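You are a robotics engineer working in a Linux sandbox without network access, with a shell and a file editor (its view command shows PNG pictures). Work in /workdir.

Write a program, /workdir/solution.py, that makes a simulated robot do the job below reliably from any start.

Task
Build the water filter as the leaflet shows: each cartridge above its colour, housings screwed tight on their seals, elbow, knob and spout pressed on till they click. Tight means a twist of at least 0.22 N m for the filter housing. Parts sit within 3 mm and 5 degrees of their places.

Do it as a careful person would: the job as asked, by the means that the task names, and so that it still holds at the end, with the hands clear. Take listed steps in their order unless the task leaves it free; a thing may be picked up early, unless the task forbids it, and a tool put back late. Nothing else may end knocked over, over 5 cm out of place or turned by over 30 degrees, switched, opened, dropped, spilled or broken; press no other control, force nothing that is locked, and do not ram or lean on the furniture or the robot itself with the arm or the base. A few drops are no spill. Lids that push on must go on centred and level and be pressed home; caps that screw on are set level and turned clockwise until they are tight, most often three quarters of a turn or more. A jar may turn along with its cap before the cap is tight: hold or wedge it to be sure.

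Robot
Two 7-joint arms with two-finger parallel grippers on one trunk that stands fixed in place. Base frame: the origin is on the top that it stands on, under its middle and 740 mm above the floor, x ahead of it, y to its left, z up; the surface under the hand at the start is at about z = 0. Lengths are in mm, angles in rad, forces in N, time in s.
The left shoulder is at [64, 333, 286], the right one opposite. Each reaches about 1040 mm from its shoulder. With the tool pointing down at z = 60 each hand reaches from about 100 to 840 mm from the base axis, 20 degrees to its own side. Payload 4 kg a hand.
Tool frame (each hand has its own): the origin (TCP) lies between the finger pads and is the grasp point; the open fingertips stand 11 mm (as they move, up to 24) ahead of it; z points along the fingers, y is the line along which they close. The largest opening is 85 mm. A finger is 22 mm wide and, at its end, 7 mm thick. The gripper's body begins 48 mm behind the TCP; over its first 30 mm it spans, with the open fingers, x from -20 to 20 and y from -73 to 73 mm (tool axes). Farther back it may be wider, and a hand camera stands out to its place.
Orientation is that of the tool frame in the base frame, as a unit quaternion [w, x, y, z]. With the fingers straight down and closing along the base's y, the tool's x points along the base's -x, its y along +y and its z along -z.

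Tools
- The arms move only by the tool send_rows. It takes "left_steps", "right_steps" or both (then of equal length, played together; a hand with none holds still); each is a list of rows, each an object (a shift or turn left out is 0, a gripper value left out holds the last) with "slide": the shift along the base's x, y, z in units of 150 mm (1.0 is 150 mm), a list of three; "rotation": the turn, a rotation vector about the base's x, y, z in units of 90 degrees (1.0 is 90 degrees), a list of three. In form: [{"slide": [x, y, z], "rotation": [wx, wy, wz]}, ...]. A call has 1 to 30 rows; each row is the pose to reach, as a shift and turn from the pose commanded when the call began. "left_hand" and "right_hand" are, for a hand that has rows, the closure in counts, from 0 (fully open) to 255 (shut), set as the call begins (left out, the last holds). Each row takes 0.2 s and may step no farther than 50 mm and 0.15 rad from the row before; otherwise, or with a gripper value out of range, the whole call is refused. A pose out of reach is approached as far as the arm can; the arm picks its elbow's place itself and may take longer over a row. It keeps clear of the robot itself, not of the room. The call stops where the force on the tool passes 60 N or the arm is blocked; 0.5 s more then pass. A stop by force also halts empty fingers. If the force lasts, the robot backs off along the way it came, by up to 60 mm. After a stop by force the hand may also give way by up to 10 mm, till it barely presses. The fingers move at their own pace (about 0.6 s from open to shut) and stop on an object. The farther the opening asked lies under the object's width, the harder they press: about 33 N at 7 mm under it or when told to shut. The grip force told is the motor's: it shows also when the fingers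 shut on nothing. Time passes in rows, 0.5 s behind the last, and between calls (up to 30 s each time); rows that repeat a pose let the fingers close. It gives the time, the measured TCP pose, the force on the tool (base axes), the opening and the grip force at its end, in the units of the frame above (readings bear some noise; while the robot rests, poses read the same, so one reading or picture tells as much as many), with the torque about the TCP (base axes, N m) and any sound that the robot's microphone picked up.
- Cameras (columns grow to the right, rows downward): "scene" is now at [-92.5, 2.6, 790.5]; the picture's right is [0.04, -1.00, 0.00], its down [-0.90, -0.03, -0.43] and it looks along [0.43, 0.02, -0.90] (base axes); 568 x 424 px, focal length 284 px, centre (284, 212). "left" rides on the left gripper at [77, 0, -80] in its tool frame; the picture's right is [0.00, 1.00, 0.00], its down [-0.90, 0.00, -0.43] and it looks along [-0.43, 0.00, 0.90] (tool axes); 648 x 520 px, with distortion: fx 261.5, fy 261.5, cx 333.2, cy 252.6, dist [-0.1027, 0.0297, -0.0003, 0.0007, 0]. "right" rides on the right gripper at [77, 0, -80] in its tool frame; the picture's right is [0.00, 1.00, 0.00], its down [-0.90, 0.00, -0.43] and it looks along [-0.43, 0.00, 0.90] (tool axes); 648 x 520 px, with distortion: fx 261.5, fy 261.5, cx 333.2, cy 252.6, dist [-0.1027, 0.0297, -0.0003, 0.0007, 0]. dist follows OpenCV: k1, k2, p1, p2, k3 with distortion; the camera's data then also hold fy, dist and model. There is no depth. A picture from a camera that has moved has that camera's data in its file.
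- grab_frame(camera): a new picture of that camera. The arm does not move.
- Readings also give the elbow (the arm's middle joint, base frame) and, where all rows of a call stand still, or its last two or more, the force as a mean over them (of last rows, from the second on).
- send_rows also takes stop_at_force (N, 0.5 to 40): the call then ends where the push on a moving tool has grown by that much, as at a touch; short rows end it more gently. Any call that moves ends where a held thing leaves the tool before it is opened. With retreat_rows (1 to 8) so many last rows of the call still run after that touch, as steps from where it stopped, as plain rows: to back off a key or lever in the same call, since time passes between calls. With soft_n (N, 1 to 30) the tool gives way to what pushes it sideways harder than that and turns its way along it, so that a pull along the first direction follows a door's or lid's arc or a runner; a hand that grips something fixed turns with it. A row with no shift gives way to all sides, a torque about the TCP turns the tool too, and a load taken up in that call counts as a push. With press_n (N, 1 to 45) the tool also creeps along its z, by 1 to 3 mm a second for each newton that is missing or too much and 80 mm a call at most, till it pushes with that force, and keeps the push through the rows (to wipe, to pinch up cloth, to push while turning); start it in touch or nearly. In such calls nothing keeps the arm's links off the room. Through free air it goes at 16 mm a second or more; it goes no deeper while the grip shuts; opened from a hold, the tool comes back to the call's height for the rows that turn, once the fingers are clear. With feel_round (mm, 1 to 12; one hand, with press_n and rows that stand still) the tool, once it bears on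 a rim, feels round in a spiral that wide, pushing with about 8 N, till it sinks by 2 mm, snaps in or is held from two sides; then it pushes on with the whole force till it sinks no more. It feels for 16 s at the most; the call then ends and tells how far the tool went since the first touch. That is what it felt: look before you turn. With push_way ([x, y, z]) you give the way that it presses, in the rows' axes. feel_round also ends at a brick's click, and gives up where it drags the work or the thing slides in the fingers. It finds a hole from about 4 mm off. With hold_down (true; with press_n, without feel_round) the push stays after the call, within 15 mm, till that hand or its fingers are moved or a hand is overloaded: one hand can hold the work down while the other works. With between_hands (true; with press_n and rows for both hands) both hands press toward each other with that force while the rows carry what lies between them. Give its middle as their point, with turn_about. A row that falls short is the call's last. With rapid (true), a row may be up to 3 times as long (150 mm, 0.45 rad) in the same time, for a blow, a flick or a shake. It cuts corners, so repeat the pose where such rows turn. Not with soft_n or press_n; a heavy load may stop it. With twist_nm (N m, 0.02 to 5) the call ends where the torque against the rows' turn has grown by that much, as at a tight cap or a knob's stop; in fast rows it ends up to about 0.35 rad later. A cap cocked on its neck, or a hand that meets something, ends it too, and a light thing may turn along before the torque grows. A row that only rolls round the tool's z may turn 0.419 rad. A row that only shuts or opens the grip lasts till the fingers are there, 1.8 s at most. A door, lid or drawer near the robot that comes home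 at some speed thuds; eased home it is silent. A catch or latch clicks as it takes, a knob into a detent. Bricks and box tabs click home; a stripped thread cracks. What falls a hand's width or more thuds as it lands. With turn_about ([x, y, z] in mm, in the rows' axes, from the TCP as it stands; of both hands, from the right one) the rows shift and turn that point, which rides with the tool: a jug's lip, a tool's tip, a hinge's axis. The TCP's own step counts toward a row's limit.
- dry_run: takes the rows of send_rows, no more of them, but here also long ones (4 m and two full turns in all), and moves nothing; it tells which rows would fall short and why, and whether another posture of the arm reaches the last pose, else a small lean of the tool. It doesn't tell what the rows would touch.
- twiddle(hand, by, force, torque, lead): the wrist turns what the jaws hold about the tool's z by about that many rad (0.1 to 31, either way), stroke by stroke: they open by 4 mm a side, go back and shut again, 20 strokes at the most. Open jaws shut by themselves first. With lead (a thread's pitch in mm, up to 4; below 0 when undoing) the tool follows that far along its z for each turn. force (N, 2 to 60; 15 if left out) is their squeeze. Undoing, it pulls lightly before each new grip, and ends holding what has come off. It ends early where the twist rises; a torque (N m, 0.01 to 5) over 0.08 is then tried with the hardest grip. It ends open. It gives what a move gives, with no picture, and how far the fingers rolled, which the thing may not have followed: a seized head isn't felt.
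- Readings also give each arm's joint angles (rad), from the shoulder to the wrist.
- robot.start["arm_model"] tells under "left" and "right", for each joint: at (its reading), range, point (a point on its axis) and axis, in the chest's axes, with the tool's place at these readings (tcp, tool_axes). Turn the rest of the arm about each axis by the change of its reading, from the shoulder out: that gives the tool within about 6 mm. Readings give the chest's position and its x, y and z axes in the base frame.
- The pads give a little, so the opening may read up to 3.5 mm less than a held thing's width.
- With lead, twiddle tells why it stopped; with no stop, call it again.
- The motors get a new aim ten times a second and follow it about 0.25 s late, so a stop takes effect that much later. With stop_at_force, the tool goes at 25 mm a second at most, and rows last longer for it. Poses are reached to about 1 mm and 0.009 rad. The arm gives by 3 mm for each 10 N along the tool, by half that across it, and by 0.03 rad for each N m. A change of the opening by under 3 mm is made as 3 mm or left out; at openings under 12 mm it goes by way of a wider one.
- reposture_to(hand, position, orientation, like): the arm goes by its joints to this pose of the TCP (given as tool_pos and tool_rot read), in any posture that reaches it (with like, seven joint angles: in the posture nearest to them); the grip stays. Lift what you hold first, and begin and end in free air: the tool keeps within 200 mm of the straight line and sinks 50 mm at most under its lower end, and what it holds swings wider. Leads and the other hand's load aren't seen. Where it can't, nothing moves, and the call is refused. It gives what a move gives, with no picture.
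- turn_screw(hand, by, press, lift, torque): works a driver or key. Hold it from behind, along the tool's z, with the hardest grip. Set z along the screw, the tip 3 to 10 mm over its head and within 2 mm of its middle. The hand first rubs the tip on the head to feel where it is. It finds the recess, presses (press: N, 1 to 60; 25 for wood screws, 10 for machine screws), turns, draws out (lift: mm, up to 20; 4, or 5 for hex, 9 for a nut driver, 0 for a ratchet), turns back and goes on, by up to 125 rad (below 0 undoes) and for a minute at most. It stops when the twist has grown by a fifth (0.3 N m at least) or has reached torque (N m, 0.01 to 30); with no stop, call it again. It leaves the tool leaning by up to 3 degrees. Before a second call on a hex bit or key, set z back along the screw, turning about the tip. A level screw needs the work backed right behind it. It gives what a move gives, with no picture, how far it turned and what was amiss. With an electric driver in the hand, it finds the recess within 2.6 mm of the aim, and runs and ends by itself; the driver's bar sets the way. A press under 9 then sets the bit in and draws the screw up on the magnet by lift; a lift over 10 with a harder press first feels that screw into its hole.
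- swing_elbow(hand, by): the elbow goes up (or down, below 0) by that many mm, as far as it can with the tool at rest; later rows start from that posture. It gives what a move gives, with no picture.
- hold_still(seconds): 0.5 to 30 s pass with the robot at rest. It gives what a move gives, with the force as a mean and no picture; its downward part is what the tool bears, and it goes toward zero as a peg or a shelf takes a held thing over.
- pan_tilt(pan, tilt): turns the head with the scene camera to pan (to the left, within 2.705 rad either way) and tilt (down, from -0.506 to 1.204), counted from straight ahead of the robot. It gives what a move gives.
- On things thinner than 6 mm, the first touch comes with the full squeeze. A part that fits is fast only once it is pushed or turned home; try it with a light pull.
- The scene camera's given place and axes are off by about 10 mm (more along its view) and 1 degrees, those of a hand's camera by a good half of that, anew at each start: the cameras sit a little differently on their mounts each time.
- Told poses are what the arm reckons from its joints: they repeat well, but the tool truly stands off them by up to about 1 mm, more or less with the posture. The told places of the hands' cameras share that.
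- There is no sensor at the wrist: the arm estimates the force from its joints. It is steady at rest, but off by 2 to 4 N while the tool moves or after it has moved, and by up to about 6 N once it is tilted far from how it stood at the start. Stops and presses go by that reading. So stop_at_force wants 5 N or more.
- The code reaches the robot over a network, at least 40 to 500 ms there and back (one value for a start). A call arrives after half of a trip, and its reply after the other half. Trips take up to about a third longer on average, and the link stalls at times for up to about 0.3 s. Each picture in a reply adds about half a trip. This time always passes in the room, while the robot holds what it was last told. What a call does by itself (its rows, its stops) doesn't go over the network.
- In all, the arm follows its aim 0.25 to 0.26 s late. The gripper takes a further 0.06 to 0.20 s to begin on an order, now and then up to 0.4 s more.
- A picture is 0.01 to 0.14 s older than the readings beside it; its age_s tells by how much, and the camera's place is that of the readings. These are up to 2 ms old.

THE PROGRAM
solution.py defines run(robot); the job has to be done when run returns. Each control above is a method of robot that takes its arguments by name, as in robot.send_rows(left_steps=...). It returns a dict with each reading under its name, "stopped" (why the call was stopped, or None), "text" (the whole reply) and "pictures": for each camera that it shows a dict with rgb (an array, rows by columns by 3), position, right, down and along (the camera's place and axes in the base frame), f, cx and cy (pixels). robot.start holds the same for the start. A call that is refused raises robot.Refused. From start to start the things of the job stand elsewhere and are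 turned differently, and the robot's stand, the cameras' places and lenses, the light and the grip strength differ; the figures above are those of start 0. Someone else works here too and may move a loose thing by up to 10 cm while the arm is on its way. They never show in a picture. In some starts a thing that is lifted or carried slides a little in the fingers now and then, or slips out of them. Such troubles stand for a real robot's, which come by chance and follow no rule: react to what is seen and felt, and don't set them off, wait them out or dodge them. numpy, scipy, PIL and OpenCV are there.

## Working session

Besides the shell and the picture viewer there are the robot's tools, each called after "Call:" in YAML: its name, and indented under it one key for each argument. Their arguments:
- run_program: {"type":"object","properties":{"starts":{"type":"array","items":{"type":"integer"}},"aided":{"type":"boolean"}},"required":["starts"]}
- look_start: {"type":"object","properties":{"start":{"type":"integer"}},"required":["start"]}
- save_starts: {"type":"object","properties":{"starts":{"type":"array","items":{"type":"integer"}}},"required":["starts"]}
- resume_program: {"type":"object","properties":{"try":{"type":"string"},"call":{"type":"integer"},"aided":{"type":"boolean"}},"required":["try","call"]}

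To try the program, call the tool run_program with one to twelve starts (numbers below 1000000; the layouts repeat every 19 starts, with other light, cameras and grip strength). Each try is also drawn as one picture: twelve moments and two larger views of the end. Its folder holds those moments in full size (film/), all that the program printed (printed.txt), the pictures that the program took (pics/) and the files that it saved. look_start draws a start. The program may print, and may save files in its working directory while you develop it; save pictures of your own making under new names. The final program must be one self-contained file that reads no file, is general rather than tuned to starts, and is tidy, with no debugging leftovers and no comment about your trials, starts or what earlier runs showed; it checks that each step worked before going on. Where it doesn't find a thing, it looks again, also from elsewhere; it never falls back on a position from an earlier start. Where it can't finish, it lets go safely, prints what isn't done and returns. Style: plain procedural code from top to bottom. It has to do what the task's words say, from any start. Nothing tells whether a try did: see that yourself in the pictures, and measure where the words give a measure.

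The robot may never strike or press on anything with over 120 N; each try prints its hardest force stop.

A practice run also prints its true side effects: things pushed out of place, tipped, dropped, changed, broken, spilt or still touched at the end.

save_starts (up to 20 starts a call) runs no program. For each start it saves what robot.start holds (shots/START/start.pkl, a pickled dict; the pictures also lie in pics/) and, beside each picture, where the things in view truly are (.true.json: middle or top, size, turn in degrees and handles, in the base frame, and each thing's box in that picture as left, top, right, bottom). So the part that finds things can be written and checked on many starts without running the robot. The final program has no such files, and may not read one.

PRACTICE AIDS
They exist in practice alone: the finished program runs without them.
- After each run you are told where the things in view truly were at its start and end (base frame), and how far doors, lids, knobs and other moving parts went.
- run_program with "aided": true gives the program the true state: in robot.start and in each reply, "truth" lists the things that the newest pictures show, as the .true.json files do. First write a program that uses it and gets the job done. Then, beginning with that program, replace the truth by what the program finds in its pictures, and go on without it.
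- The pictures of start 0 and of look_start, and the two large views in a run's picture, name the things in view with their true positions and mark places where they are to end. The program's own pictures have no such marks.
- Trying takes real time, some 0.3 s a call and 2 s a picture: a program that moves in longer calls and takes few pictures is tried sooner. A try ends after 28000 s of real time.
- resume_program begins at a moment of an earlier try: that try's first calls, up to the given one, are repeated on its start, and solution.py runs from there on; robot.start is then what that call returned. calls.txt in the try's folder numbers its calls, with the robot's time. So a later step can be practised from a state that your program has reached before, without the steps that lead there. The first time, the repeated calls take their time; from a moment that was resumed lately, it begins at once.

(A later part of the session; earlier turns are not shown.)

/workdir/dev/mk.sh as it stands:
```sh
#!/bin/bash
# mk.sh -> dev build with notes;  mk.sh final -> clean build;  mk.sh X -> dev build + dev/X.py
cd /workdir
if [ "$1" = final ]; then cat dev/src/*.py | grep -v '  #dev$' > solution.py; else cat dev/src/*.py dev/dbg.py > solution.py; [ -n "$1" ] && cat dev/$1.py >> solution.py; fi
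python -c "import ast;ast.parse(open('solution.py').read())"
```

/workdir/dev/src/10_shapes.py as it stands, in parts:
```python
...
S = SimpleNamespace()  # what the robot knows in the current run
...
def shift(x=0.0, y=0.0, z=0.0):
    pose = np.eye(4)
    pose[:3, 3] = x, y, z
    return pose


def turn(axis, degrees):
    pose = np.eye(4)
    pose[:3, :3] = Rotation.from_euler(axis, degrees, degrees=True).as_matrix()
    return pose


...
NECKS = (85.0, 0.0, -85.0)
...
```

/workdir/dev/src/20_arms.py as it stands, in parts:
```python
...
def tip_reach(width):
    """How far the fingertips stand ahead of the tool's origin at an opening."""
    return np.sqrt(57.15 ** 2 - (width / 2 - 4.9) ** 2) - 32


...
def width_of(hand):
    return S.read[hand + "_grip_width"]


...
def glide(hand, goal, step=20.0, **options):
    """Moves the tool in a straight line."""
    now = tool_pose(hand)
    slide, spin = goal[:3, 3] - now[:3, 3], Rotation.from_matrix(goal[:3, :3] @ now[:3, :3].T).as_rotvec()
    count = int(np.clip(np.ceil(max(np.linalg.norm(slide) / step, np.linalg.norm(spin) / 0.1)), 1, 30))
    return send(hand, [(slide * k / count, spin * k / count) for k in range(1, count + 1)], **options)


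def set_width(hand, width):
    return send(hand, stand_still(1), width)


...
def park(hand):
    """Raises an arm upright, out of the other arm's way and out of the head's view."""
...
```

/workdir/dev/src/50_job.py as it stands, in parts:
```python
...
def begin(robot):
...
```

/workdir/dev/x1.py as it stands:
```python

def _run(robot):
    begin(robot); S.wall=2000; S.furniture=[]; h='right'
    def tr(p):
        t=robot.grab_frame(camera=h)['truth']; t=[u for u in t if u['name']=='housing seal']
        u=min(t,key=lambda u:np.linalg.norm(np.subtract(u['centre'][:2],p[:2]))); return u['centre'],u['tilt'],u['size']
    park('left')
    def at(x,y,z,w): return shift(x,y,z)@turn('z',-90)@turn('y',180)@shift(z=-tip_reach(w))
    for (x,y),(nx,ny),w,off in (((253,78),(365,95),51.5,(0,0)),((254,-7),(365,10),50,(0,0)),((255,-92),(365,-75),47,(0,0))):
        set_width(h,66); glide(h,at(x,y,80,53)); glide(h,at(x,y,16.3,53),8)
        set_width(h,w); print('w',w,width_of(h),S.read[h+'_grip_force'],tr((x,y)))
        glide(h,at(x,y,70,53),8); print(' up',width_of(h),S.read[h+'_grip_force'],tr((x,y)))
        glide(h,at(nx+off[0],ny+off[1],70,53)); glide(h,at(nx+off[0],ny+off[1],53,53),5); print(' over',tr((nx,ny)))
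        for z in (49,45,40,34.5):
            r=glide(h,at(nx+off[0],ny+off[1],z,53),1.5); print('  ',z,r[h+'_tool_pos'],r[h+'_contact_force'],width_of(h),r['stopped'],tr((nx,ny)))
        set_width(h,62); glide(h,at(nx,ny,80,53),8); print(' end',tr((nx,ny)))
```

```bash
cd /workdir; sed -i "s/S.wall=2000/S.wall=450/" dev/x1.py; dev/mk.sh x1; cat dev/src/40_plan.py dev/src/50_job.py
```

```text
# ---------------------------------------------------------------- choosing grips

ROUND = ("seal", "cartridge", "housing", "knob")
RISE = {"seal": 35, "cartridge": 40, "housing": 105, "knob": 35, "elbow": 35, "spout": 35}  # start of the way down
STEEPEST = {"seal": 0, "cartridge": 55, "housing": 0, "knob": 45, "elbow": 45, "spout": 75}  # tilt of the last grip
# Ways to take a part: the frame of the pinch, the width there, how far the pinch lies behind the fingertips, how far
# a slanting hand is set aside, the fingers' tilts from the frame's z, the hand's turns round that axis, and a cost.
ALL_ROUND, FINELY, ACROSS, ASKEW = range(0, 360, 30), range(0, 360, 15), (90, 270), (75, 90, 105, 255, 270, 285)
TAKES = {
    "seal": [(shift(0, 20, 2.5) @ turn("x", -lean) @ shift(y=2.5), 5, 2.2, 0, (0,), ALL_ROUND, lean / 3) for lean in (0, 10)],
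    "cartridge": [(shift(z=68), 33, 14, 0, (0, 20), ALL_ROUND, 0), (shift(z=60), 33, 12, 0, (40, 55, 70, 90), FINELY, 0),
                  (shift(z=40), 33, 12, 0, (90, 110, 130), FINELY, 1)],
    "housing": [(shift(z=76), 49, 13, 0, (0,), ALL_ROUND, 0), (shift(z=62), 49, 13, 0, (35, 45, 60, 75), FINELY, 0),
                (shift(z=48), 49, 13, 0, (90, 105, 120, 135), FINELY, 0)],
    "knob": [(shift(z=14), 26, 8, 0, (0, 20), ALL_ROUND, 0), (shift(z=13), 26, 7, 3, (32, 45, 60), ALL_ROUND, 0.5),
             (shift(z=12), 26, 8, 3, (90, 115, 135), ALL_ROUND, 1)],
    "elbow": [(shift(8.75, 0, 32.5), 34.5, 12, 0, (0, 15), ACROSS, 0), (shift(z=30), 17, 10, 0, (0,), (0, 180), 0.5),
              (shift(8.75, 0, 32.5), 34.5, 8, 8.5, (30, 45, 65, 90, 115, 135), ACROSS, 0.3),
              (shift(z=20.6) @ turn("y", 90), 41.3, 8, 6, (50, 70, 90, 110, 130), ACROSS, 1.5)],
    "spout": [(shift(z=28), 22, 9, 5.5, (45, 60, 75, 90, 105, 120, 135), ASKEW, 0),
              (shift(z=30), 22, 8, 0, (50, 70), (0, 30, 60, 120, 150, 210, 240, 300, 330), 1),
              *[(shift(x, 0, z), 7, 7, 4, (70, 90, 110), ASKEW, 8 + x / 20) for x, z in ((0, 58), (0, 85), (51.6, 95))]],
}


def back(tools, distance):
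    return tools @ shift(z=-distance)


def lowest(tools, balls):
    return (place(tools, balls[:, :3])[..., 2] - balls[:, 3]).min(-1)


@cache
def grips_of(kind):
    """For each way to take a part, its grips. Those of one family differ only by a turn round the part's axis."""
    lists = []
    for frame, width, bite, aside, tilts, turns, cost in TAKES[kind]:
        grips, bulk = [], hand_balls(width + 9)
        bulk = bulk[bulk[:, 2] < -15]
        for tilt, flip, a in product(tilts, (0, 180), turns):
            pinch = turn("z", a) @ frame if kind in ROUND else frame @ turn("z", a)
            tool = pinch @ turn("y", 180 - tilt) @ shift(aside * np.cos(np.radians(tilt)), 0, bite - tip_reach(width)) @ turn("z", flip)
            centres = np.array([place(back(tool, distance), bulk[:, :3]) for distance in (0, 15, 30)])
            gap = min((depth_field(piece, np.eye(4), centres) - bulk[:, 3]).min() for piece in SHAPES[kind])
            if gap > 1 and (tilt or not flip or kind == "seal"):
                grips.append(SimpleNamespace(tool=tool, width=width, bite=bite, tilt=tilt, cost=cost + tilt / 45,
                                             family=(len(lists), tilt, flip, a * (kind not in ROUND))))
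        lists.append(grips)
    return lists


def grip_gap(hand, thing, tools, width, opening, floor=1):
    """The least gap round the hand as it comes to these poses, or leaves them, with that opening."""
    if thing.kind == "seal":
        tools = shift(z=2) @ tools
    wide = hand_balls(opening)
    gap = np.where((lowest(tools, np.vstack([wide, finger_balls(width)])) > floor) & (tools[:, 2, 2] < 0.1), FAR, -1.0)
    for distance in (0, 20, 45):
        alive = np.flatnonzero(gap > 0)
        if len(alive):
            centres = place(back(tools[alive], distance), wide[:, :3])
            gap[alive] = np.minimum.reduce([gap[alive], room_gap(centres, wide[:, 3], thing, table=False),
                                            trunk_gap(centres, wide[:, 3], BESIDE[hand])])
    return gap


def picks_of(thing, pose, steepest=180, lean=0.55):
    """The ways, cheapest first, in which a hand can take a part that rests at this pose."""
    picks = {}
    for grips, hand in product(grips_of(thing.kind), HANDS):
        grips = [grip for grip in grips if grip.tilt <= steepest and (pose[2] @ grip.tool[:, 2]) < 0.1
                 and abs(pose[2] @ grip.tool[:, 1]) < (lean if abs(pose[2, 2]) < 0.7 else 0.2)]
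        if not grips:
            continue
        tools, width = pose @ np.array([grip.tool for grip in grips]), grips[0].width
        floor = lowest(tools, np.vstack([finger_balls(width + 15), finger_balls(width)]))
        shy = np.clip((1.3 - floor) / np.maximum(-tools[:, 2, 2], 0.1), 0, max(grips[0].bite - 4, 0))  # of the table
        tools[:, :3, 3] -= shy[:, None] * tools[:, :3, 2]
        costs, openings = np.full(len(grips), np.inf), np.zeros(len(grips))
        for spare, extra in ((13, 0),) if thing.kind == "seal" else ((24, 0), (15, 0.5), (9, 1.5)):
            gap = grip_gap(hand, thing, tools, width, width + spare)
            cost = np.where(gap > 1.5, extra + 0.3 * np.maximum(10 - gap, 0), np.inf)
            openings[cost < costs] = width + spare
            costs = np.minimum(costs, cost)
        costs += [grip.cost for grip in grips] + 4 * np.abs(tools[:, 2, 1]) + 0.1 * shy
        clear = np.flatnonzero(np.isfinite(costs))
        for cost, index, joints in rank_ways(hand, [[back(t, 50), t, shift(z=50) @ t] for t in tools[clear]], costs[clear]):
            k = clear[index]
            picks.setdefault((hand, grips[k].family), SimpleNamespace(
                hand=hand, grip=grips[k], hold=back(grips[k].tool, shy[k]), opening=openings[k], joints=joints, cost=cost))
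    return sorted(picks.values(), key=lambda pick: pick.cost)


def choose_put(hand, thing, in_hand, width, targets, costs):
    """The best of these target poses for a part that the hand holds in this way."""
    tools = np.array(targets) @ inverse(in_hand)
    gap = grip_gap(hand, thing, tools, width, width + 9, -1)
    clear = np.flatnonzero(gap > 1.5)
    ways = [[shift(z=RISE[thing.kind]) @ t, t, back(t, 50)] for t in tools[clear]]
    for cost, index, joints in rank_ways(hand, ways, (costs + 0.3 * np.maximum(10 - gap, 0))[clear]):
        return SimpleNamespace(target=targets[clear[index]], joints=joints, cost=cost)
    return None


def choose_move(thing, picks, targets, costs):
    """The cheapest way for one hand to take a part with one of these picks to one of the targets."""
    best = None
    for pick in picks:
        if best and pick.cost + min(costs) + 1 > best.cost:
            break
        put = choose_put(pick.hand, thing, inverse(pick.hold), pick.grip.width, targets, costs)
        if put and (not best or pick.cost + put.cost < best.cost):
            best = SimpleNamespace(pick=pick, targets=targets, costs=costs, cost=pick.cost + put.cost, last=False)
    return best


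def turned_round(pose, step=30):
    return [pose @ turn("z", a) for a in range(0, 360, step)]


def free_spots(thing, count=3):
    """Places on the table, apart from each other, with room all round and in easy reach."""
    x, y = (v.ravel() for v in np.meshgrid(np.arange(130, 520, 15.0), S.base.pose[1, 3] + np.arange(-400, 360, 15.0)))
    room = np.full(len(x), np.inf)
    for z in (5, 40, 110):
        centres = np.c_[x, y, np.full(len(x), z)][:, None]
        gaps = [np.minimum(room_gap(centres, r, thing, table=False), trunk_gap(centres, r + 40)) for r in (0, FAR)]
        room = np.minimum(room, np.where(gaps[0] < FAR, gaps[0], FAR + gaps[1]))
    reach = np.array([np.hypot(x - 60, y - side) for side in (330, -330)])
    score = (room - 0.15 * np.maximum(reach - 620, 0).sum(0) - 0.2 * np.maximum(330 - reach, 0).sum(0)
             - 0.02 * np.linalg.norm(np.c_[x, y] - S.base.pose[:2, 3], axis=1))
    score[room < 45] = -np.inf
    spots = []
    while len(spots) < count and np.isfinite(score.max()):
        best = np.argmax(score)
        spots.append(shift(x[best], y[best]))
        score[np.hypot(x - x[best], y - y[best]) < 110] = -np.inf
    return spots


def rests(thing, pose):
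    """Where a part can be left between two grips: upright places, then ones where it lies on the same side as at
    this pose. Each is a list of like poses."""
    spots = free_spots(thing)
    if thing.kind in ROUND:
        upright = [turned_round(spot) for spot in spots]
    else:
        taken = [other.pose[:3, 3] for other in S.things if other.pose is not None and other is not thing]
        stands = [S.board.pose @ shift(0, y, STAND_TOP - STEM_LENGTH) for y in STANDS]
        upright = [[turned] for stand in stands for turned in turned_round(stand, 45)
                   if all(np.linalg.norm(stand[:3, 3] - point) > 15 for point in taken)]
    if thing.kind == "seal":
        return upright, []
    flat = [turned @ lying(thing.kind, 1 if pose[2, 1] * lying(thing.kind)[2, 1] > -0.5 else -1)
            for spot in spots for turned in turned_round(spot, 45)]
    return upright, [turned_round(rest, 180 if thing.kind in ROUND else 360) for rest in flat]


def resting_places(thing, pose):
    """All poses at which a part may be left for a while, and their costs."""
    upright, flat = rests(thing, pose)
    groups = (upright, 0 if thing.kind in ROUND else 8), (flat, 4)
    places = [(rest, cost) for group, cost in groups for poses in group for rest in poses]
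    return [rest for rest, _ in places], np.array([cost for _, cost in places], float)


def plan_clearing(thing):
    """A move that takes a part from where it is to a free place, or None."""
    targets, costs = resting_places(thing, thing.pose)
    return choose_move(thing, picks_of(thing, thing.pose), targets, costs) if targets else None


def gets_walled_in(thing):
    """Whether a part lies so near the base that it could not be gripped once the housings stand."""
    if (np.abs(place(inverse(S.base.pose), middle_of(thing.kind, thing.pose)[None])[0, :2]) > (160, 210)).any():
        return False
    furniture = S.furniture
    S.furniture = furniture + [turned([(27.2, DECK), (27.2, 131)], S.base.pose @ shift(y=y)) for y in NECKS]
    picks, S.furniture = picks_of(thing, thing.pose), furniture
    return len(picks) < 2


def plan_next_move(thing, goals):
    """The first move on the cheapest way to one of the goals, by way of up to three resting places; or None."""
    picks = picks_of(thing, thing.pose)
    targets, costs, steepest = goals, np.zeros(len(goals)), STEEPEST[thing.kind]
    best = choose_move(thing, [pick for pick in picks if pick.grip.tilt <= steepest], targets, costs)
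    if best:
        best.last = True
    upright, flat = rests(thing, thing.pose)
    for level, places in enumerate((upright + flat * (thing.kind == "spout"), flat, upright + flat), 1):
        if not picks or best and best.cost < picks[0].cost + 8 * level:
            break
        onward = []
        for poses in sorted(places, key=lambda poses: S.dice.random())[:24]:
            move = len(onward) < 6 and choose_move(thing, picks_of(thing, poses[0], steepest, 0.2)[:8], targets, costs)
            if move:
                onward.append((poses, move.cost + 5))
        if onward:
            targets = [pose for poses, _ in onward for pose in poses]
            costs, steepest = np.array([cost for poses, cost in onward for _ in poses]), 90
            move = choose_move(thing, picks, targets, costs)
            best = move if move and (not best or move.cost < best.cost) else best
    return best


# ---------------------------------------------------------------- handling parts

DOWN = [0, 0, -1]
ENTRY = {"seal": 0, "cartridge": 16, "housing": 6, "knob": 12, "elbow": 14, "spout": 14}  # a part meets its place this high


def refind(hand, thing):
    """Measures a part from where the hand is; gives up the approach if it or a neighbour has been moved."""
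    view = look(hand)
    moved = [other for other in S.things if other.kind in TAKES and other.pose is not None and other.seat is None
             and other is not thing and seems_gone(other, view)]
    if not confirm(thing, [view]):
        moved.append(thing)
    for other in moved:
        lose(other)
    if moved:
        raise Setback(f"the {moved[0].name} is not where it was")


def pick_up(thing, pick):
    hand, grip = pick.hand, pick.grip
    S.hand = hand
    set_width(hand, pick.opening)
    travel(hand, pick.joints, back(thing.pose @ pick.hold, 50))
    for distance in (25, 0):
        refind(hand, thing)
        tool = back(thing.pose @ pick.hold, distance)
        if glide(hand, tool, 6, stop_at_force=25)["stopped"] and np.linalg.norm(tool_pose(hand)[:3, 3] - tool[:3, 3]) > 3:
            lose(thing)
            raise Setback(f"the hand met something on its way to the {thing.name}")
    set_width(hand, 0)
    if abs(width_of(hand) - grip.width - 1) > 4:
        set_width(hand, pick.opening)
        lose(thing)
        raise Setback(f"the {thing.name} was not gripped as meant")
    view, tool = look(hand), tool_pose(hand)
    thing.pose, thing.width = tool @ inverse(pick.hold), width_of(hand)
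    confirm(thing, [view], 1)
    thing.in_hand, thing.pose, S.held[hand] = inverse(tool) @ thing.pose, None, thing
    thing.looks, share = fit_held(hand, view, thing.in_hand)
    note("looks", thing, tool @ thing.looks, share)  #dev
    glide(hand, shift(z=50) @ tool, 8)


def fit_held(hand, view, start, slide=(0, 0, 0)):
    """Fits the held part's pose in the tool's frame, from a start that is slid and swung between the pads."""
    thing, tool = S.held[hand], tool_pose(hand)
    pinch = shift(z=tip_reach(thing.width) - 8)
    start = pinch @ twist([slide[0], 0, slide[1], 0, slide[2], 0]) @ inverse(pinch) @ start
    spread = [1, 0.4, 1, 3, 5, 3] if thing.kind in ("seal", "spout") else [1, 0.3, 1, 0.7, 5, 0.7]
    pose, share = fit([view], thing, tool @ start, spread, (8, 6, 4, 3, 2, 2), tool @ pinch)
    return inverse(tool) @ pose, share


def measure_held(hand, view):
    """Looks whether the part has slid or swung between the fingers since it was gripped, and allows for that."""
    thing, tool = S.held[hand], tool_pose(hand)
    unmoved = fit([view], thing, tool @ thing.looks, np.full(6, 0.01), (2,))[1]
    fits = []
    for slide in product((0, -6, 6), (0, -6, 6), (0, -14, 14)):
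        if max([unmoved] + [share for _, share in fits]) < 0.7:
            fits.append(fit_held(hand, view, thing.looks, slide))
    looks, share = max(fits, key=lambda pair: pair[1], default=(None, 0))
    note(f"held {len(fits)} prior", thing, tool @ thing.in_hand, unmoved)  #dev
    if share > max(unmoved + 0.15, 0.35):
        thing.in_hand, thing.looks = looks @ inverse(thing.looks) @ thing.in_hand, looks
        view.held = [(thing, tool @ looks)]
        note("SLID", thing, tool @ thing.in_hand, share)  #dev


def carry(hand, targets, costs, support):
    """Takes the held part over the best of the targets, lines it up just above it, and gives that target."""
    thing = S.held[hand]
    measure_held(hand, look(hand))
    put = choose_put(hand, thing, thing.in_hand, thing.width, targets, costs)
    if not put:
        raise Setback(f"the {thing.name} cannot be put down as it is held")
    target = put.target
    travel(hand, put.joints, shift(z=RISE[thing.kind]) @ target @ inverse(thing.in_hand))
    if support is None and thing.kind not in ROUND and target[2, 2] > 0.9:
        support = S.board
    low = ENTRY[thing.kind] * (support is not None) + 4
    for height in (low + 4, low):
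        view = look(hand)
        measure_held(hand, view)
        if support:
            before = support.pose
            if not confirm(support, [view], 0.7):
                raise Setback(f"the {support.name} is not where it was")
            target = support.pose @ inverse(before) @ target
        tool = target @ inverse(thing.in_hand)
        glide(hand, shift(z=max(tool_pose(hand)[2, 3] - tool[2, 3], height)) @ tool)
        glide(hand, shift(z=height) @ tool, 8)
    return target, support


def height_over(hand, target):
    return (tool_pose(hand) @ S.held[hand].in_hand)[2, 3] - target[2, 3]


def press(hand, force, **options):
    """Presses straight down, and tells whether something clicked."""
    return "snap" in str(send(hand, stand_still(8), press_n=force, push_way=DOWN, **options).get("heard"))


def lower(hand, target, into_hole):
    """Sets the held part down, feeling for the hole if it meets a rim. Tells whether it clicked."""
    thing = S.held[hand]
    clicked = "snap" in str(glide(hand, shift(z=-1) @ target @ inverse(thing.in_hand), 1.5, stop_at_force=8).get("heard"))
    if height_over(hand, target) > 3:
        clicked |= press(hand, 10, feel_round=5) if into_hole else press(hand, 6)
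    if height_over(hand, target) > 4:
        measure_held(hand, look(hand))
    if height_over(hand, target) > 4:
        raise Setback(f"the {thing.name} does not go down into its place")
    return clicked


def let_go(hand, pose, spare=10):
    thing, S.held[hand] = S.held[hand], None
    thing.pose = pose
    set_width(hand, thing.width + spare)


def draw_back(hand):
    glide(hand, back(tool_pose(hand), 50), 10)


def set_aside(hand, targets, costs):
    """Leaves the held part at one of these resting places."""
    thing = S.held[hand]
    target, support = carry(hand, targets, costs, None)
    lower(hand, target, support is not None)
    let_go(hand, target)
    draw_back(hand)
    refind(hand, thing)


def get_clear():
    """After a setback: takes the working hand out of what it was in, and sets down what it holds."""
    hand = S.hand
    thing, tool = S.held[hand], tool_pose(hand)
    if thing:
        if tool[2, 3] < 250:
            glide(hand, shift(z=RISE[thing.kind]) @ tool, 8)
        set_aside(hand, *resting_places(thing, tool @ thing.in_hand))
    elif tool[2, 3] < 200:
        draw_back(hand)


def give_up():
    """Leaves the hands empty; a part that finds no resting place is set down on what is under it."""
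    try:
        get_clear()
    except Setback:
        hand = S.hand
        if S.held[hand]:
            glide(hand, shift(z=-tool_pose(hand)[2, 3]) @ tool_pose(hand), 5, stop_at_force=8)
            let_go(hand, None)
        draw_back(hand)


# ---------------------------------------------------------------- seating parts

def lies_flat(hand, seal):
    share = fit([look(hand)], seal, seal.pose, [1, 1, 0.1, 0.1, 0.1, 0.1], (4, 3, 2, 2))[1]
    note("flat", seal, seal.pose, share)  #dev
    return share > 0.85


def seat_seal(hand, seal, target):
    """Lets the seal drop round the neck. If it hangs askew, two fingertips beside the neck pat it down."""
    glide(hand, target @ inverse(seal.in_hand), 2)
    let_go(hand, shift(z=DECK - target[2, 3]) @ target, 7)
    draw_back(hand)
    if not lies_flat(hand, seal):
        tilts = np.repeat([0, -15, 15], 12)
        tools = [pose @ turn("y", 180 - tilt) @ shift(z=-tip_reach(47)) for pose, tilt in zip(turned_round(seal.pose) * 3, tilts)]
        set_width(hand, 47)
        if go_to_one_of(hand, shift(z=40) @ tools, np.abs(tilts) / 5, 5):
            glide(hand, shift(z=-33) @ tool_pose(hand), 2.5, stop_at_force=8)
            press(hand, 6)
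            glide(hand, shift(z=50) @ tool_pose(hand), 10)


def seat_cartridge(hand, cartridge, target):
    lower(hand, target, True)
    press(hand, 8)
    let_go(hand, target)
    draw_back(hand)


def seat_housing(hand, housing, target):
    """Sets the housing level on the thread and turns it clockwise till it is tight."""
    lower(hand, target, True)
    let_go(hand, target)
    grips = [target @ grip.tool for grip in grips_of("housing")[0]]
    glide(hand, min(grips, key=lambda tool: angle_between(tool[:3, 0], tool_pose(hand)[:3, 0])))
    start = tool_pose(hand)[2, 3]
    for _ in range(5):
        reply = call("twiddle", hand=hand, by=16, force=30, torque=0.35, lead=3)
        if "torque asked for" in str(reply["stopped"]) and start - tool_pose(hand)[2, 3] > 4:
            break
    else:
        raise Setback("the housing does not come tight")
    housing.pose = shift(z=-6) @ target
    draw_back(hand)


def seat_click(hand, part, target):
    """Presses a part home with the grip; if the fingers slide first, with the fingertips on its shoulder."""
    clicked = lower(hand, target, True) or any(press(hand, force) for force in (16, 22, 28))
    tool = tool_pose(hand)
    let_go(hand, shift(z=-1) @ target)
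    draw_back(hand)
    if not clicked:
        if part.kind == "spout":
            tool = shift(z=38) @ target @ inverse(part.in_hand)
            glide(hand, back(tool, 50))
            glide(hand, tool, 8)
            set_width(hand, 13)
        else:
            top = target @ shift(z=SHAPES[part.kind][part.kind == "elbow"].points[:, 2].max())
            set_width(hand, 0)
            glide(hand, shift(*(top[:3, 3] - tool[:3, 3] - (tip_reach(0) + 4) * tool[:3, 2])) @ tool, 8)
        clicked = any(press(hand, force) for force in (20, 30, 40))
        glide(hand, shift(z=6) @ tool_pose(hand), 3)
        set_width(hand, 35)
        draw_back(hand)
    if not clicked:
        raise Setback(f"the {part.name} did not click")


SEATING = {"seal": seat_seal, "cartridge": seat_cartridge, "housing": seat_housing,
           "knob": seat_click, "elbow": seat_click, "spout": seat_click}


def check_seated(hand, part):
    """Looks whether the part sits in its place on the base, which may have shifted."""
    view = look(hand)
    part.seat = inverse(S.base.pose) @ part.pose
    confirm(S.base, [view], 1.5)
    pose, share = fit([view], part, part.pose, [1, 1, 1, 1.5, 1.5, 5], (6, 4, 3, 2, 2))
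    note("seated", part, pose, share)  #dev
    if share < 0.35 or np.linalg.norm(middle_of(part.kind, pose) - middle_of(part.kind, part.pose)) > 4:
        part.seat = None
        lose(part)
        raise Setback(f"the {part.name} is not seen in its place")


def next_move(parts, goals):
    """The part, of some that are alike, that is easiest to take on to the goals, and its next move.

    Other loose parts are moved first if they would get walled in, or if they leave no room for a grip.
    """
    for part in S.things:
        if part.pose is None and (part in parts or part.last_seen is not None):
            search(part)
    others = [other for other in S.things if other.kind in TAKES and other.pose is not None and other.seat is None
              and other not in parts]
    for other in others if parts[0].kind == "cartridge" else ():
        move = other.kind != "cartridge" and gets_walled_in(other) and plan_clearing(other)
        if move:
            return other, move
    options = []
    for part in sorted(parts, key=lambda part: (part.pose[2, 2] < 0.9, distance_between(part, S.base))):
        if not any(move and move.last for _, move in options):
            options.append((part, plan_next_move(part, goals())))
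    for other in sorted(others, key=lambda other: distance_between(other, parts[0])):
        if not any(move for _, move in options) and distance_between(other, parts[0]) < 130:
            options.append((other, plan_clearing(other)))
    options = [(part, move) for part, move in options if move]
    if not options:
        raise Setback(f"no grip found for the {parts[0].name}")
    return min(options, key=lambda option: option[1].cost)


def install(name, place_on_base):
    """Takes one of the loose parts of that name to a place on the base and seats it. Tells whether that worked."""
    parts = [part for part in S.things if part.name == name and part.seat is None]

    def goals():
        goal = S.base.pose @ place_on_base
        return turned_round(goal) if parts[0].kind in ROUND else [goal]

    setbacks, stuck = 0, False
    for _ in range(16):
        try:
            if stuck:
                get_clear()
            stuck = False
            part, move = next_move(parts, goals)
            hand = move.pick.hand
            note(f"move {part.name} {hand} {move.pick.grip.family} open {move.pick.opening} last {move.last} cost {move.cost:.1f}")  #dev
            pick_up(part, move.pick)
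            if move.last:
                SEATING[part.kind](hand, part, carry(hand, goals(), np.zeros(len(goals())), S.base)[0])
                check_seated(hand, part)
                return True
            set_aside(hand, move.targets, move.costs)
            parts = [part] if part in parts else parts
        except Setback as why:
            print(f"{name}: {why}")
            note(f"SETBACK {why}")  #dev
            setbacks, stuck = setbacks + 1, True
            if setbacks > 6:
                break
    return False


# ---------------------------------------------------------------- the job

THINGS = [("base", "filter base", ("white",)), ("board", "seal board", ("orange",)),
          *[("housing", "housing", ("blue", "pale blue"))] * 3,
          *[("cartridge", f"{paint} cartridge", (paint,)) for paint in ("orange", "black", "white")],
          ("knob", "knob", ("red",)), ("elbow", "elbow", ("blue",)), *[("seal", "seal", ("black",))] * 3,
          ("spout", "spout", ("grey",))]


class Thing(SimpleNamespace):
    """A thing on the table. Its pose is None while it is held or lost; its seat is its pose on the base."""
    __eq__ = object.__eq__
    pose = in_hand = looks = width = seat = last_seen = None


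def begin(robot):
    S.robot, S.read, S.dice = robot, dict(robot.start), np.random.default_rng(0)
    S.arms = {hand: learn_arm(robot.start["arm_model"][hand], np.array(robot.start["chest position"])) for hand in HANDS}
    S.tints = {camera: [] for camera in ("scene", *HANDS)}
    S.mounts = {camera: np.zeros(6) for camera in S.tints}
    S.things = [Thing(kind=kind, name=name, paints=paints) for kind, name, paints in THINGS]
    S.base, S.board = S.things[:2]
    S.held, S.hand, S.clutter = dict.fromkeys(HANDS), "left", None


def steps_of_job(colours):
    """The leaflet's steps: each part's name and where it is let down on the base."""
    return ([("seal", shift(0, y, NECK_TOP + 0.7)) for y in NECKS]
            + [(f"{colour} cartridge", shift(0, y, DECK)) for colour, y in zip(colours, NECKS)]
            + [("housing", shift(0, y, 45)) for y in NECKS]
            + [("knob", shift(*STEM, 39)), ("elbow", shift(*INLET, 37) @ turn("z", 180)),
               ("spout", shift(*OUTLET, 37) @ turn("z", 180))])


def run(robot):
    begin(robot)
    try:
        find_base_from_head()
        survey()
        steps = steps_of_job(read_bars())
    except Setback as why:
        print("Nothing is built:", why)
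        return
    while steps and install(*steps[0]):
        steps.pop(0)
    try:
        if steps:
            print("Not done:", ", ".join(name for name, _ in steps))
            give_up()
        for hand in HANDS:
            park(hand)
    except Setback as why:
        print("Could not draw back:", why)
```

Call:
run_program:
  starts: [0]
  aided: true

```text
start 0: the program ran to its end; ended at 92 s after 64 calls; force stops 0; side effects: none; picture: runs/039_start0/film.png
truly, at the start (base frame, mm): housing seal middle [253.0, 78.0, 19.0], turned -89.0 degrees; sediment cartridge middle [411.0, -310.0, 40.0], turned 155.0 degrees; housing seal middle [254.0, -7.0, 19.0], turned -89.0 degrees; carbon cartridge middle [97.0, 16.0, 40.0], turned 74.0 degrees; housing seal middle [255.0, -92.0, 19.0], turned -89.0 degrees; mineral cartridge middle [263.0, -244.0, 40.0], turned -15.0 degrees; filter housing middle [437.0, 371.0, 26.0], turned -2.0 degrees; filter housing middle [345.0, 261.0, 26.0], turned 100.0 degrees; filter housing middle [239.0, 303.0, 26.0], turned 94.0 degrees; inlet elbow middle [169.0, -48.0, 8.0], turned 158.0 degrees; valve knob middle [473.0, -189.0, 12.0], turned 31.0 degrees; swivel spout middle [452.0, -253.0, 9.0], turned -77.0 degrees; filter base middle [365.0, 10.0, 25.0], turned -90.0 degrees; seal board middle [254.0, -7.0, 12.0], turned -89.0 degrees; filter leaflet middle [610.0, 123.0, 133.0], turned -87.0 degrees; tap cover middle [400.0, -385.0, 19.0], turned -90.0 degrees
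truly, at the end (base frame, mm): housing seal middle [251.0, 78.0, 19.0], turned -90.0 degrees; sediment cartridge middle [411.0, -310.0, 40.0], turned 155.0 degrees; housing seal middle [254.0, -6.0, 19.0], turned -90.0 degrees; carbon cartridge middle [97.0, 16.0, 40.0], turned 74.0 degrees; housing seal middle [256.0, -91.0, 19.0], turned -90.0 degrees; mineral cartridge middle [263.0, -244.0, 40.0], turned -15.0 degrees; filter housing middle [437.0, 371.0, 26.0], turned -2.0 degrees; filter housing middle [345.0, 261.0, 26.0], turned 100.0 degrees; filter housing middle [239.0, 303.0, 26.0], turned 94.0 degrees; inlet elbow middle [169.0, -48.0, 8.0], turned 158.0 degrees; valve knob middle [473.0, -189.0, 12.0], turned 31.0 degrees; swivel spout middle [452.0, -253.0, 9.0], turned -77.0 degrees; filter base middle [365.0, 10.0, 25.0], turned -90.0 degrees; seal board middle [254.0, -7.0, 12.0], turned -89.0 degrees; filter leaflet middle [610.0, 123.0, 133.0], turned -87.0 degrees; tap cover middle [400.0, -385.0, 19.0], turned -90.0 degrees
w 51.5 51.6 1.0 ([252.0, 78.0, 19.0], 0, [53.0, 53.0, 5.0])
 up 51.2 0.1 ([251.0, 78.0, 19.0], 0, [53.0, 53.0, 5.0])
 over ([251.0, 78.0, 19.0], 0, [53.0, 53.0, 5.0])
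   49 [365.2, 94.7, 69.6] [-0.6, -0.6, -0.4] 51.2 None ([251.0, 78.0, 19.0], 0, [53.0, 53.0, 5.0])
   45 [364.7, 95.3, 66.4] [0.3, -0.5, -0.1] 51.2 None ([251.0, 78.0, 19.0], 0, [53.0, 53.0, 5.0])
   40 [365.2, 94.6, 60.6] [-1.0, -0.5, 0.1] 51.2 None ([251.0, 78.0, 19.0], 0, [53.0, 53.0, 5.0])
   34.5 [365.4, 95.6, 55.8] [0.2, -0.6, 0.5] 51.2 None ([251.0, 78.0, 19.0], 0, [53.0, 53.0, 5.0])
 end ([251.0, 78.0, 19.0], 0, [53.0, 53.0, 5.0])
w 50 50.8 0.8 ([254.0, -7.0, 19.0], 0, [53.0, 53.0, 5.0])
 up 50.1 0.0 ([254.0, -6.0, 19.0], 0, [53.0, 53.0, 5.0])
 over ([254.0, -6.0, 19.0], 0, [53.0, 53.0, 5.0])
   49 [364.9, 10.3, 69.7] [-0.2, -0.2, -0.8] 50.1 None ([254.0, -6.0, 19.0], 0, [53.0, 53.0, 5.0])
   45 [365.2, 10.2, 66.8] [0.2, -0.4, -0.2] 50.1 None ([254.0, -6.0, 19.0], 0, [53.0, 53.0, 5.0])
   40 [364.6, 9.7, 61.1] [0.6, -0.6, -0.4] 50.1 None ([254.0, -6.0, 19.0], 0, [53.0, 53.0, 5.0])
   34.5 [365.6, 9.8, 55.4] [-0.9, -0.2, 0.3] 50.1 None ([254.0, -6.0, 19.0], 0, [53.0, 53.0, 5.0])
 end ([254.0, -6.0, 19.0], 0, [53.0, 53.0, 5.0])
w 47 47.6 1.3 ([254.0, -92.0, 19.0], 0, [53.0, 53.0, 5.0])
 up 47.2 0.0 ([256.0, -91.0, 19.0], 0, [53.0, 53.0, 5.0])
 over ([256.0, -91.0, 19.0], 0, [53.0, 53.0, 5.0])
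   49 [365.2, -74.7, 69.9] [0.6, -1.2, 0.6] 47.2 None ([256.0, -91.0, 19.0], 0, [53.0, 53.0, 5.0])
   45 [365.4, -75.5, 66.4] [0.1, 0.6, -0.1] 47.2 None ([256.0, -91.0, 19.0], 0, [53.0, 53.0, 5.0])
   40 [364.3, -74.4, 60.4] [-0.2, 0.1, -1.0] 47.2 None ([256.0, -91.0, 19.0], 0, [53.0, 53.0, 5.0])
   34.5 [365.0, -75.0, 55.8] [0.6, -1.3, 0.9] 47.2 None ([256.0, -91.0, 19.0], 0, [53.0, 53.0, 5.0])
 end ([256.0, -91.0, 19.0], 0, [53.0, 53.0, 5.0])
real 47 cpu 2
```

```bash
cd /workdir; ls runs/039_start0 runs/039_start0/pics | head -70; cat dev/mont.py; sed -n 1,30p runs/039_start0/calls.txt | cut -c1-200
```

```text
runs/039_start0:
calls.txt
film
film.png
log.pkl
notes.pkl
pics
printed.txt
solution.py

runs/039_start0/pics:
000_left.json
000_left.png
000_right.json
000_right.png
000_scene.json
000_scene.png
008_right.json
008_right.png
010_right.json
010_right.png
014_right.json
014_right.png
016_right.json
016_right.png
019_right.json
019_right.png
021_right.json
021_right.png
023_right.json
023_right.png
027_right.json
027_right.png
034_right.json
034_right.png
036_right.json
036_right.png
040_right.json
040_right.png
042_right.json
042_right.png
045_right.json
045_right.png
047_right.json
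047_right.png
049_right.json
049_right.png
053_right.json
053_right.png
060_right.json
060_right.png
062_right.json
062_right.png
066_right.json
066_right.png
068_right.json
068_right.png
071_right.json
071_right.png
073_right.json
073_right.png
075_right.json
075_right.png
079_right.json
079_right.png
import sys
from PIL import Image, ImageDraw
def mont(files,out,cols=2,scale=1.0,rot=0,crop=None):
    ims=[]
    for f in files:
        im=Image.open(f).convert('RGB')
        if crop: im=im.crop(crop)
        if rot: im=im.rotate(rot,expand=True)
        im=im.resize((int(im.width*scale),int(im.height*scale)),Image.LANCZOS)
        ImageDraw.Draw(im).text((3,3),'/'.join(f.split('/')[-3:]),fill=(255,255,0))
        ims.append(im)
    w=max(i.width for i in ims);h=max(i.height for i in ims)
    W=Image.new('RGB',(w*min(cols,len(ims)),h*((len(ims)+cols-1)//cols)))
    for i,im in enumerate(ims): W.paste(im,((i%cols)*w,(i//cols)*h))
    W.save(out)
if __name__=='__main__':
    import argparse
    a=argparse.ArgumentParser(); a.add_argument('f',nargs='+'); a.add_argument('-o',default='/tmp/m.png'); a.add_argument('-c',type=int,default=2); a.add_argument('-s',type=float,default=1); a.add_argument('-r',type=int,default=0); a.add_argument('-x',default=None)
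    a=a.parse_args(); mont(a.f,a.o,a.c,a.s,a.r,tuple(map(int,a.x.split(','))) if a.x else None)
1 4.2 s reposture_to
2 5.7 s send_rows
3 9.7 s send_rows
4 12.3 s send_rows
5 13.8 s send_rows
6 14.2 s grab_frame
7 16.7 s send_rows
8 17.1 s grab_frame
9 19.3 s send_rows
10 21.0 s send_rows
11 21.4 s grab_frame
12 23.1 s send_rows
13 23.4 s grab_frame
14 25.1 s send_rows
15 25.6 s grab_frame
16 27.5 s send_rows
17 28.0 s grab_frame
18 29.9 s send_rows
19 30.3 s grab_frame
20 31.7 s send_rows
21 33.9 s send_rows
22 34.2 s grab_frame
23 35.5 s send_rows
24 37.9 s send_rows
25 40.6 s send_rows
26 41.9 s send_rows
27 42.2 s grab_frame
28 44.8 s send_rows
29 45.1 s grab_frame
30 47.4 s send_rows
```

```bash
cd /workdir; P=runs/039_start0/pics; python dev/mont.py $P/008_right.png $P/010_right.png $P/034_right.png $P/060_right.png -r 180 -x 200,180,470,420 -s 2.5 -c 2 -o /workdir/v.png
```

```text
(no output)
```

View /workdir/v.png

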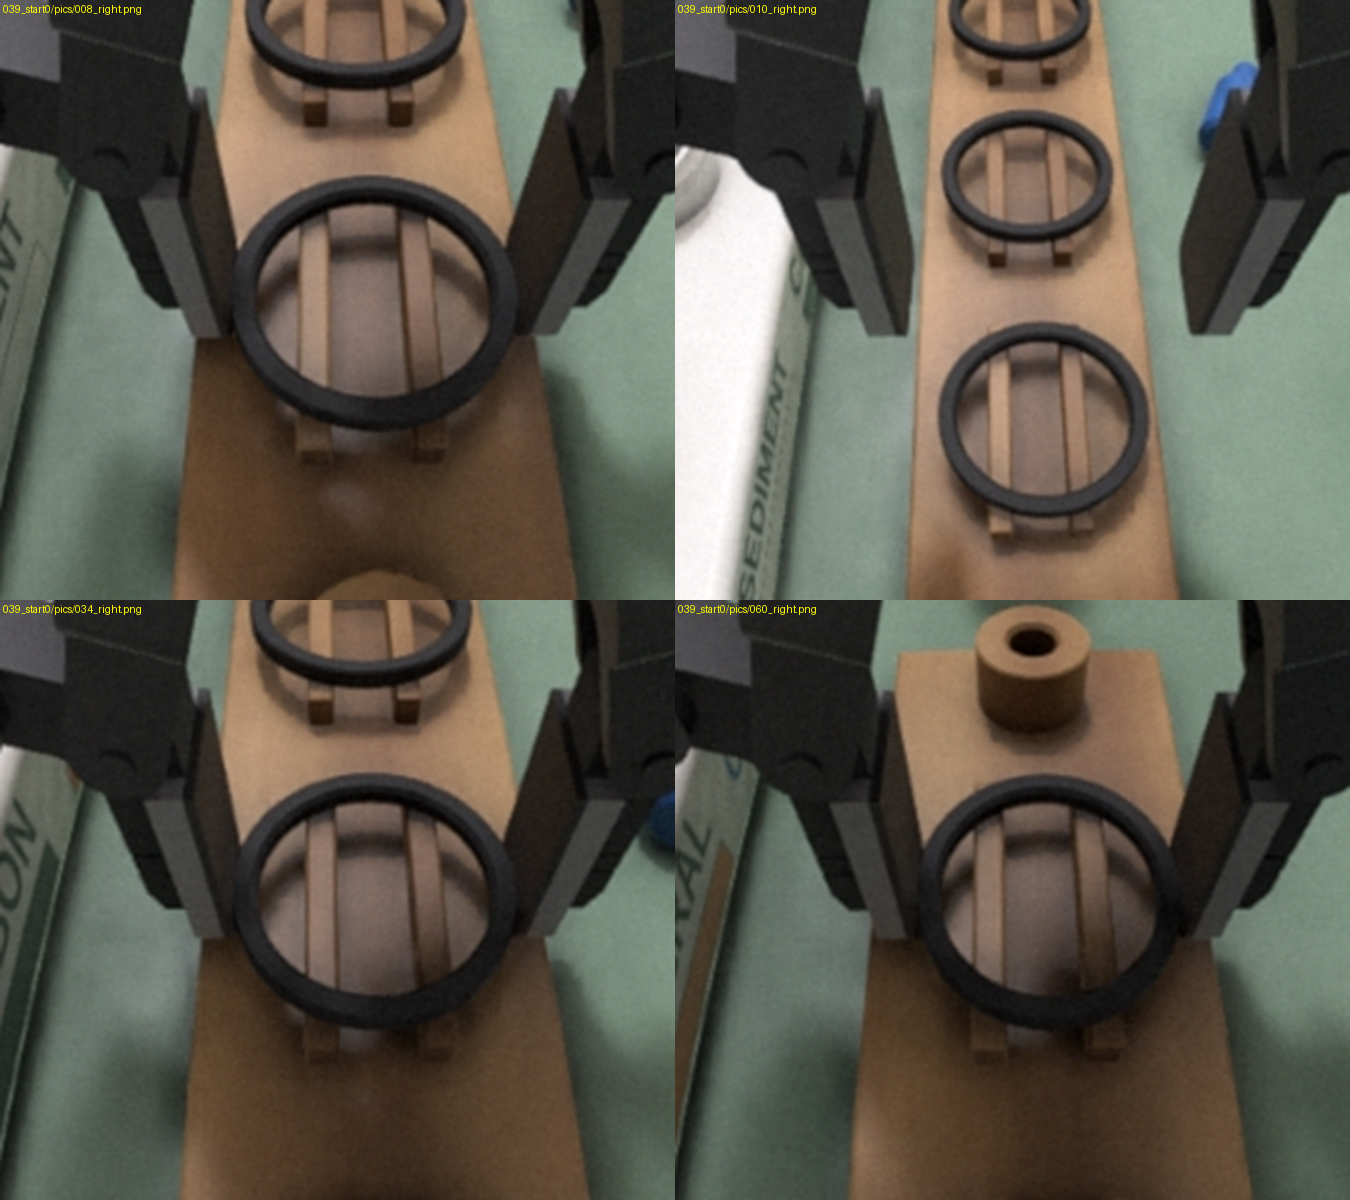

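```bash
cd /workdir; cat > dev/x1.py <<'E'

def _run(robot):
    begin(robot); S.wall=450; S.furniture=[]; h='right'
    def tr(p):
        t=robot.grab_frame(camera=h)['truth']; t=[u for u in t if u['name']=='housing seal']
        u=min(t,key=lambda u:np.linalg.norm(np.subtract(u['centre'][:2],p[:2]))); return u['centre'],u['tilt']
    park('left')
    def at(x,y,z,w): return shift(x,y,z)@turn('z',-90)@turn('y',180)@shift(z=-tip_reach(w))
    for (x,y),(nx,ny),w,off in (((253,78),(365,95),51,(0,0)),((254,-7),(365,10),48,(0,0)),((255,-92),(365,-75),43,(0,0))):
        set_width(h,66); glide(h,at(x,y,80,53)); glide(h,at(x,y,11,53),8)
        set_width(h,w); print('w',w,width_of(h),S.read[h+'_grip_force'],tr((x,y)))
        glide(h,at(x,y,21,53),1); print(' up',width_of(h),S.read[h+'_grip_force'],tr((x,y)))
        glide(h,at(x,y,70,53),5); print(' up',width_of(h),S.read[h+'_grip_force'],tr((x,y)))
        glide(h,at(nx+off[0],ny+off[1],70,53),8); glide(h,at(nx+off[0],ny+off[1],48,53),5); print(' over',tr((nx,ny)))
        for z in (44,40,35):
            r=glide(h,at(nx+off[0],ny+off[1],z,53),1); print('  ',z,r[h+'_contact_force'],width_of(h),r['stopped'],tr((nx,ny)))
        set_width(h,62); glide(h,at(nx,ny,80,53),8); print(' end',tr((nx,ny)))
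E
dev/mk.sh x1
```

```text
(no output)
```

Call:
run_program:
  starts: [0]
  aided: true

```text
start 0: the program ran to its end; ended at 108 s after 64 calls; force stops 0; side effects: none; picture: runs/040_start0/film.png
truly, at the start (base frame, mm): housing seal middle [253.0, 78.0, 19.0], turned -89.0 degrees; sediment cartridge middle [411.0, -310.0, 40.0], turned 155.0 degrees; housing seal middle [254.0, -7.0, 19.0], turned -89.0 degrees; carbon cartridge middle [97.0, 16.0, 40.0], turned 74.0 degrees; housing seal middle [255.0, -92.0, 19.0], turned -89.0 degrees; mineral cartridge middle [263.0, -244.0, 40.0], turned -15.0 degrees; filter housing middle [437.0, 371.0, 26.0], turned -2.0 degrees; filter housing middle [345.0, 261.0, 26.0], turned 100.0 degrees; filter housing middle [239.0, 303.0, 26.0], turned 94.0 degrees; inlet elbow middle [169.0, -48.0, 8.0], turned 158.0 degrees; valve knob middle [473.0, -189.0, 12.0], turned 31.0 degrees; swivel spout middle [452.0, -253.0, 9.0], turned -77.0 degrees; filter base middle [365.0, 10.0, 25.0], turned -90.0 degrees; seal board middle [254.0, -7.0, 12.0], turned -89.0 degrees; filter leaflet middle [610.0, 123.0, 133.0], turned -87.0 degrees; tap cover middle [400.0, -385.0, 19.0], turned -90.0 degrees
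truly, at the end (base frame, mm): housing seal middle [252.0, 78.0, 19.0], turned -90.0 degrees; sediment cartridge middle [411.0, -310.0, 40.0], turned 155.0 degrees; housing seal middle [253.0, -6.0, 19.0], turned -90.0 degrees; carbon cartridge middle [97.0, 16.0, 40.0], turned 74.0 degrees; housing seal middle [255.0, -91.0, 19.0], turned -89.0 degrees; mineral cartridge middle [263.0, -244.0, 40.0], turned -15.0 degrees; filter housing middle [437.0, 371.0, 26.0], turned -2.0 degrees; filter housing middle [345.0, 261.0, 26.0], turned 100.0 degrees; filter housing middle [239.0, 303.0, 26.0], turned 94.0 degrees; inlet elbow middle [169.0, -48.0, 8.0], turned 158.0 degrees; valve knob middle [473.0, -189.0, 12.0], turned 31.0 degrees; swivel spout middle [452.0, -253.0, 9.0], turned -77.0 degrees; filter base middle [365.0, 10.0, 25.0], turned -90.0 degrees; seal board middle [254.0, -6.0, 12.0], turned -89.0 degrees; filter leaflet middle [610.0, 123.0, 133.0], turned -87.0 degrees; tap cover middle [400.0, -385.0, 19.0], turned -90.0 degrees
w 51 51.6 1.2 ([252.0, 78.0, 19.0], 2)
 up 51.6 0.1 ([252.0, 78.0, 28.0], 1)
 up 51.6 0.8 ([252.0, 78.0, 19.0], 0)
 over ([252.0, 78.0, 19.0], 0)
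   44 [0.4, -1.0, -0.1] 51.2 None ([252.0, 78.0, 19.0], 0)
   40 [0.8, 0.1, -0.8] 51.2 None ([252.0, 78.0, 19.0], 0)
   35 [0.4, 0.1, -0.1] 51.2 None ([252.0, 78.0, 19.0], 0)
 end ([252.0, 78.0, 19.0], 0)
w 48 48.4 0.4 ([253.0, -7.0, 19.0], 0)
 up 48.0 0.1 ([253.0, -6.0, 19.0], 0)
 up 48.0 0.0 ([253.0, -6.0, 19.0], 0)
 over ([253.0, -6.0, 19.0], 0)
   44 [0.6, -0.2, 0.2] 48.0 None ([253.0, -6.0, 19.0], 0)
   40 [0.2, -0.6, 0.1] 48.0 None ([253.0, -6.0, 19.0], 0)
   35 [0.0, -2.4, 0.0] 48.0 None ([253.0, -6.0, 19.0], 0)
 end ([253.0, -6.0, 19.0], 0)
w 43 43.6 0.8 ([255.0, -92.0, 19.0], 0)
 up 43.2 0.3 ([254.0, -91.0, 18.0], 0)
 up 43.2 0.0 ([255.0, -91.0, 19.0], 0)
 over ([255.0, -91.0, 19.0], 0)
   44 [4.3, -1.8, 1.6] 43.6 None ([255.0, -91.0, 19.0], 0)
   40 [3.2, 0.3, 1.8] 43.6 None ([255.0, -91.0, 19.0], 0)
   35 [2.8, -0.8, 1.4] 43.6 None ([255.0, -91.0, 19.0], 0)
 end ([255.0, -91.0, 19.0], 0)
real 58 cpu 2
```

```bash
cd /workdir
cat > dev/x1.py <<'E'

def _run(robot):
    begin(robot); S.wall=450; S.furniture=[]; h='right'
    rng=np.random.default_rng(int(robot.start['pictures']['scene']['rgb'].sum()))
    T=robot.start['truth']; base=[u for u in T if u['name']=='filter base'][0]['centre']
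    def tr(p):
        t=robot.grab_frame(camera=h)['truth']; t=[u for u in t if u['name']=='housing seal']
        u=min(t,key=lambda u:np.linalg.norm(np.subtract(u['centre'][:2],p[:2]))); return (np.subtract(u['centre'],[*p,0]).astype(int).tolist(),u['tilt'])
    park('left')
    def at(x,y,z,w,lean=0,roll=0): return shift(x,y,z)@turn('y',lean)@turn('z',-90+roll)@turn('y',180)@shift(z=-tip_reach(w))
    seals=sorted([u['centre'][:2] for u in T if u['name']=='housing seal'],key=lambda c:-c[1])
    for (x,y),dy,(lean,pull) in zip(seals,NECKS,((6,1.5),(10,2),(10,4))):
        nx,ny=base[0],base[1]+dy
        e=rng.uniform(-1.5,1.5,2).round(1)
        set_width(h,20); glide(h,at(x-22.5,y,80,7)); glide(h,at(x-22.5,y,16.3,7),8)
        set_width(h,0); w=width_of(h)
        glide(h,at(x-22.5,y,75,7),8)
        px,py=nx-22.5+e[0],ny+e[1]; z=50.5+11*np.sin(np.radians(lean))
        glide(h,at(px+4,py,75,7,lean)); glide(h,at(px+4,py,z,7,lean),3)
        glide(h,at(px-pull,py,z,7,lean),1); a=tr((nx,ny)); w2=width_of(h)
        set_width(h,14); b=tr((nx,ny))
        glide(h,at(px-pull,py,70,7,lean),5); c=tr((nx,ny))
        out=[]
        if c[1]>3:
            set_width(h,46); glide(h,at(nx+e[0],ny+e[1],65,46)); r=glide(h,at(nx+e[0],ny+e[1],39.5,46),2); out.append(r[h+'_contact_force']); glide(h,at(nx+e[0],ny+e[1],70,46),5); out.append(tr((nx,ny)))
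        print(lean,pull,e,w,w2,'held',a,'open',b,'up',c,'pat',out)
E
dev/mk.sh x1
```

```text
(no output)
```

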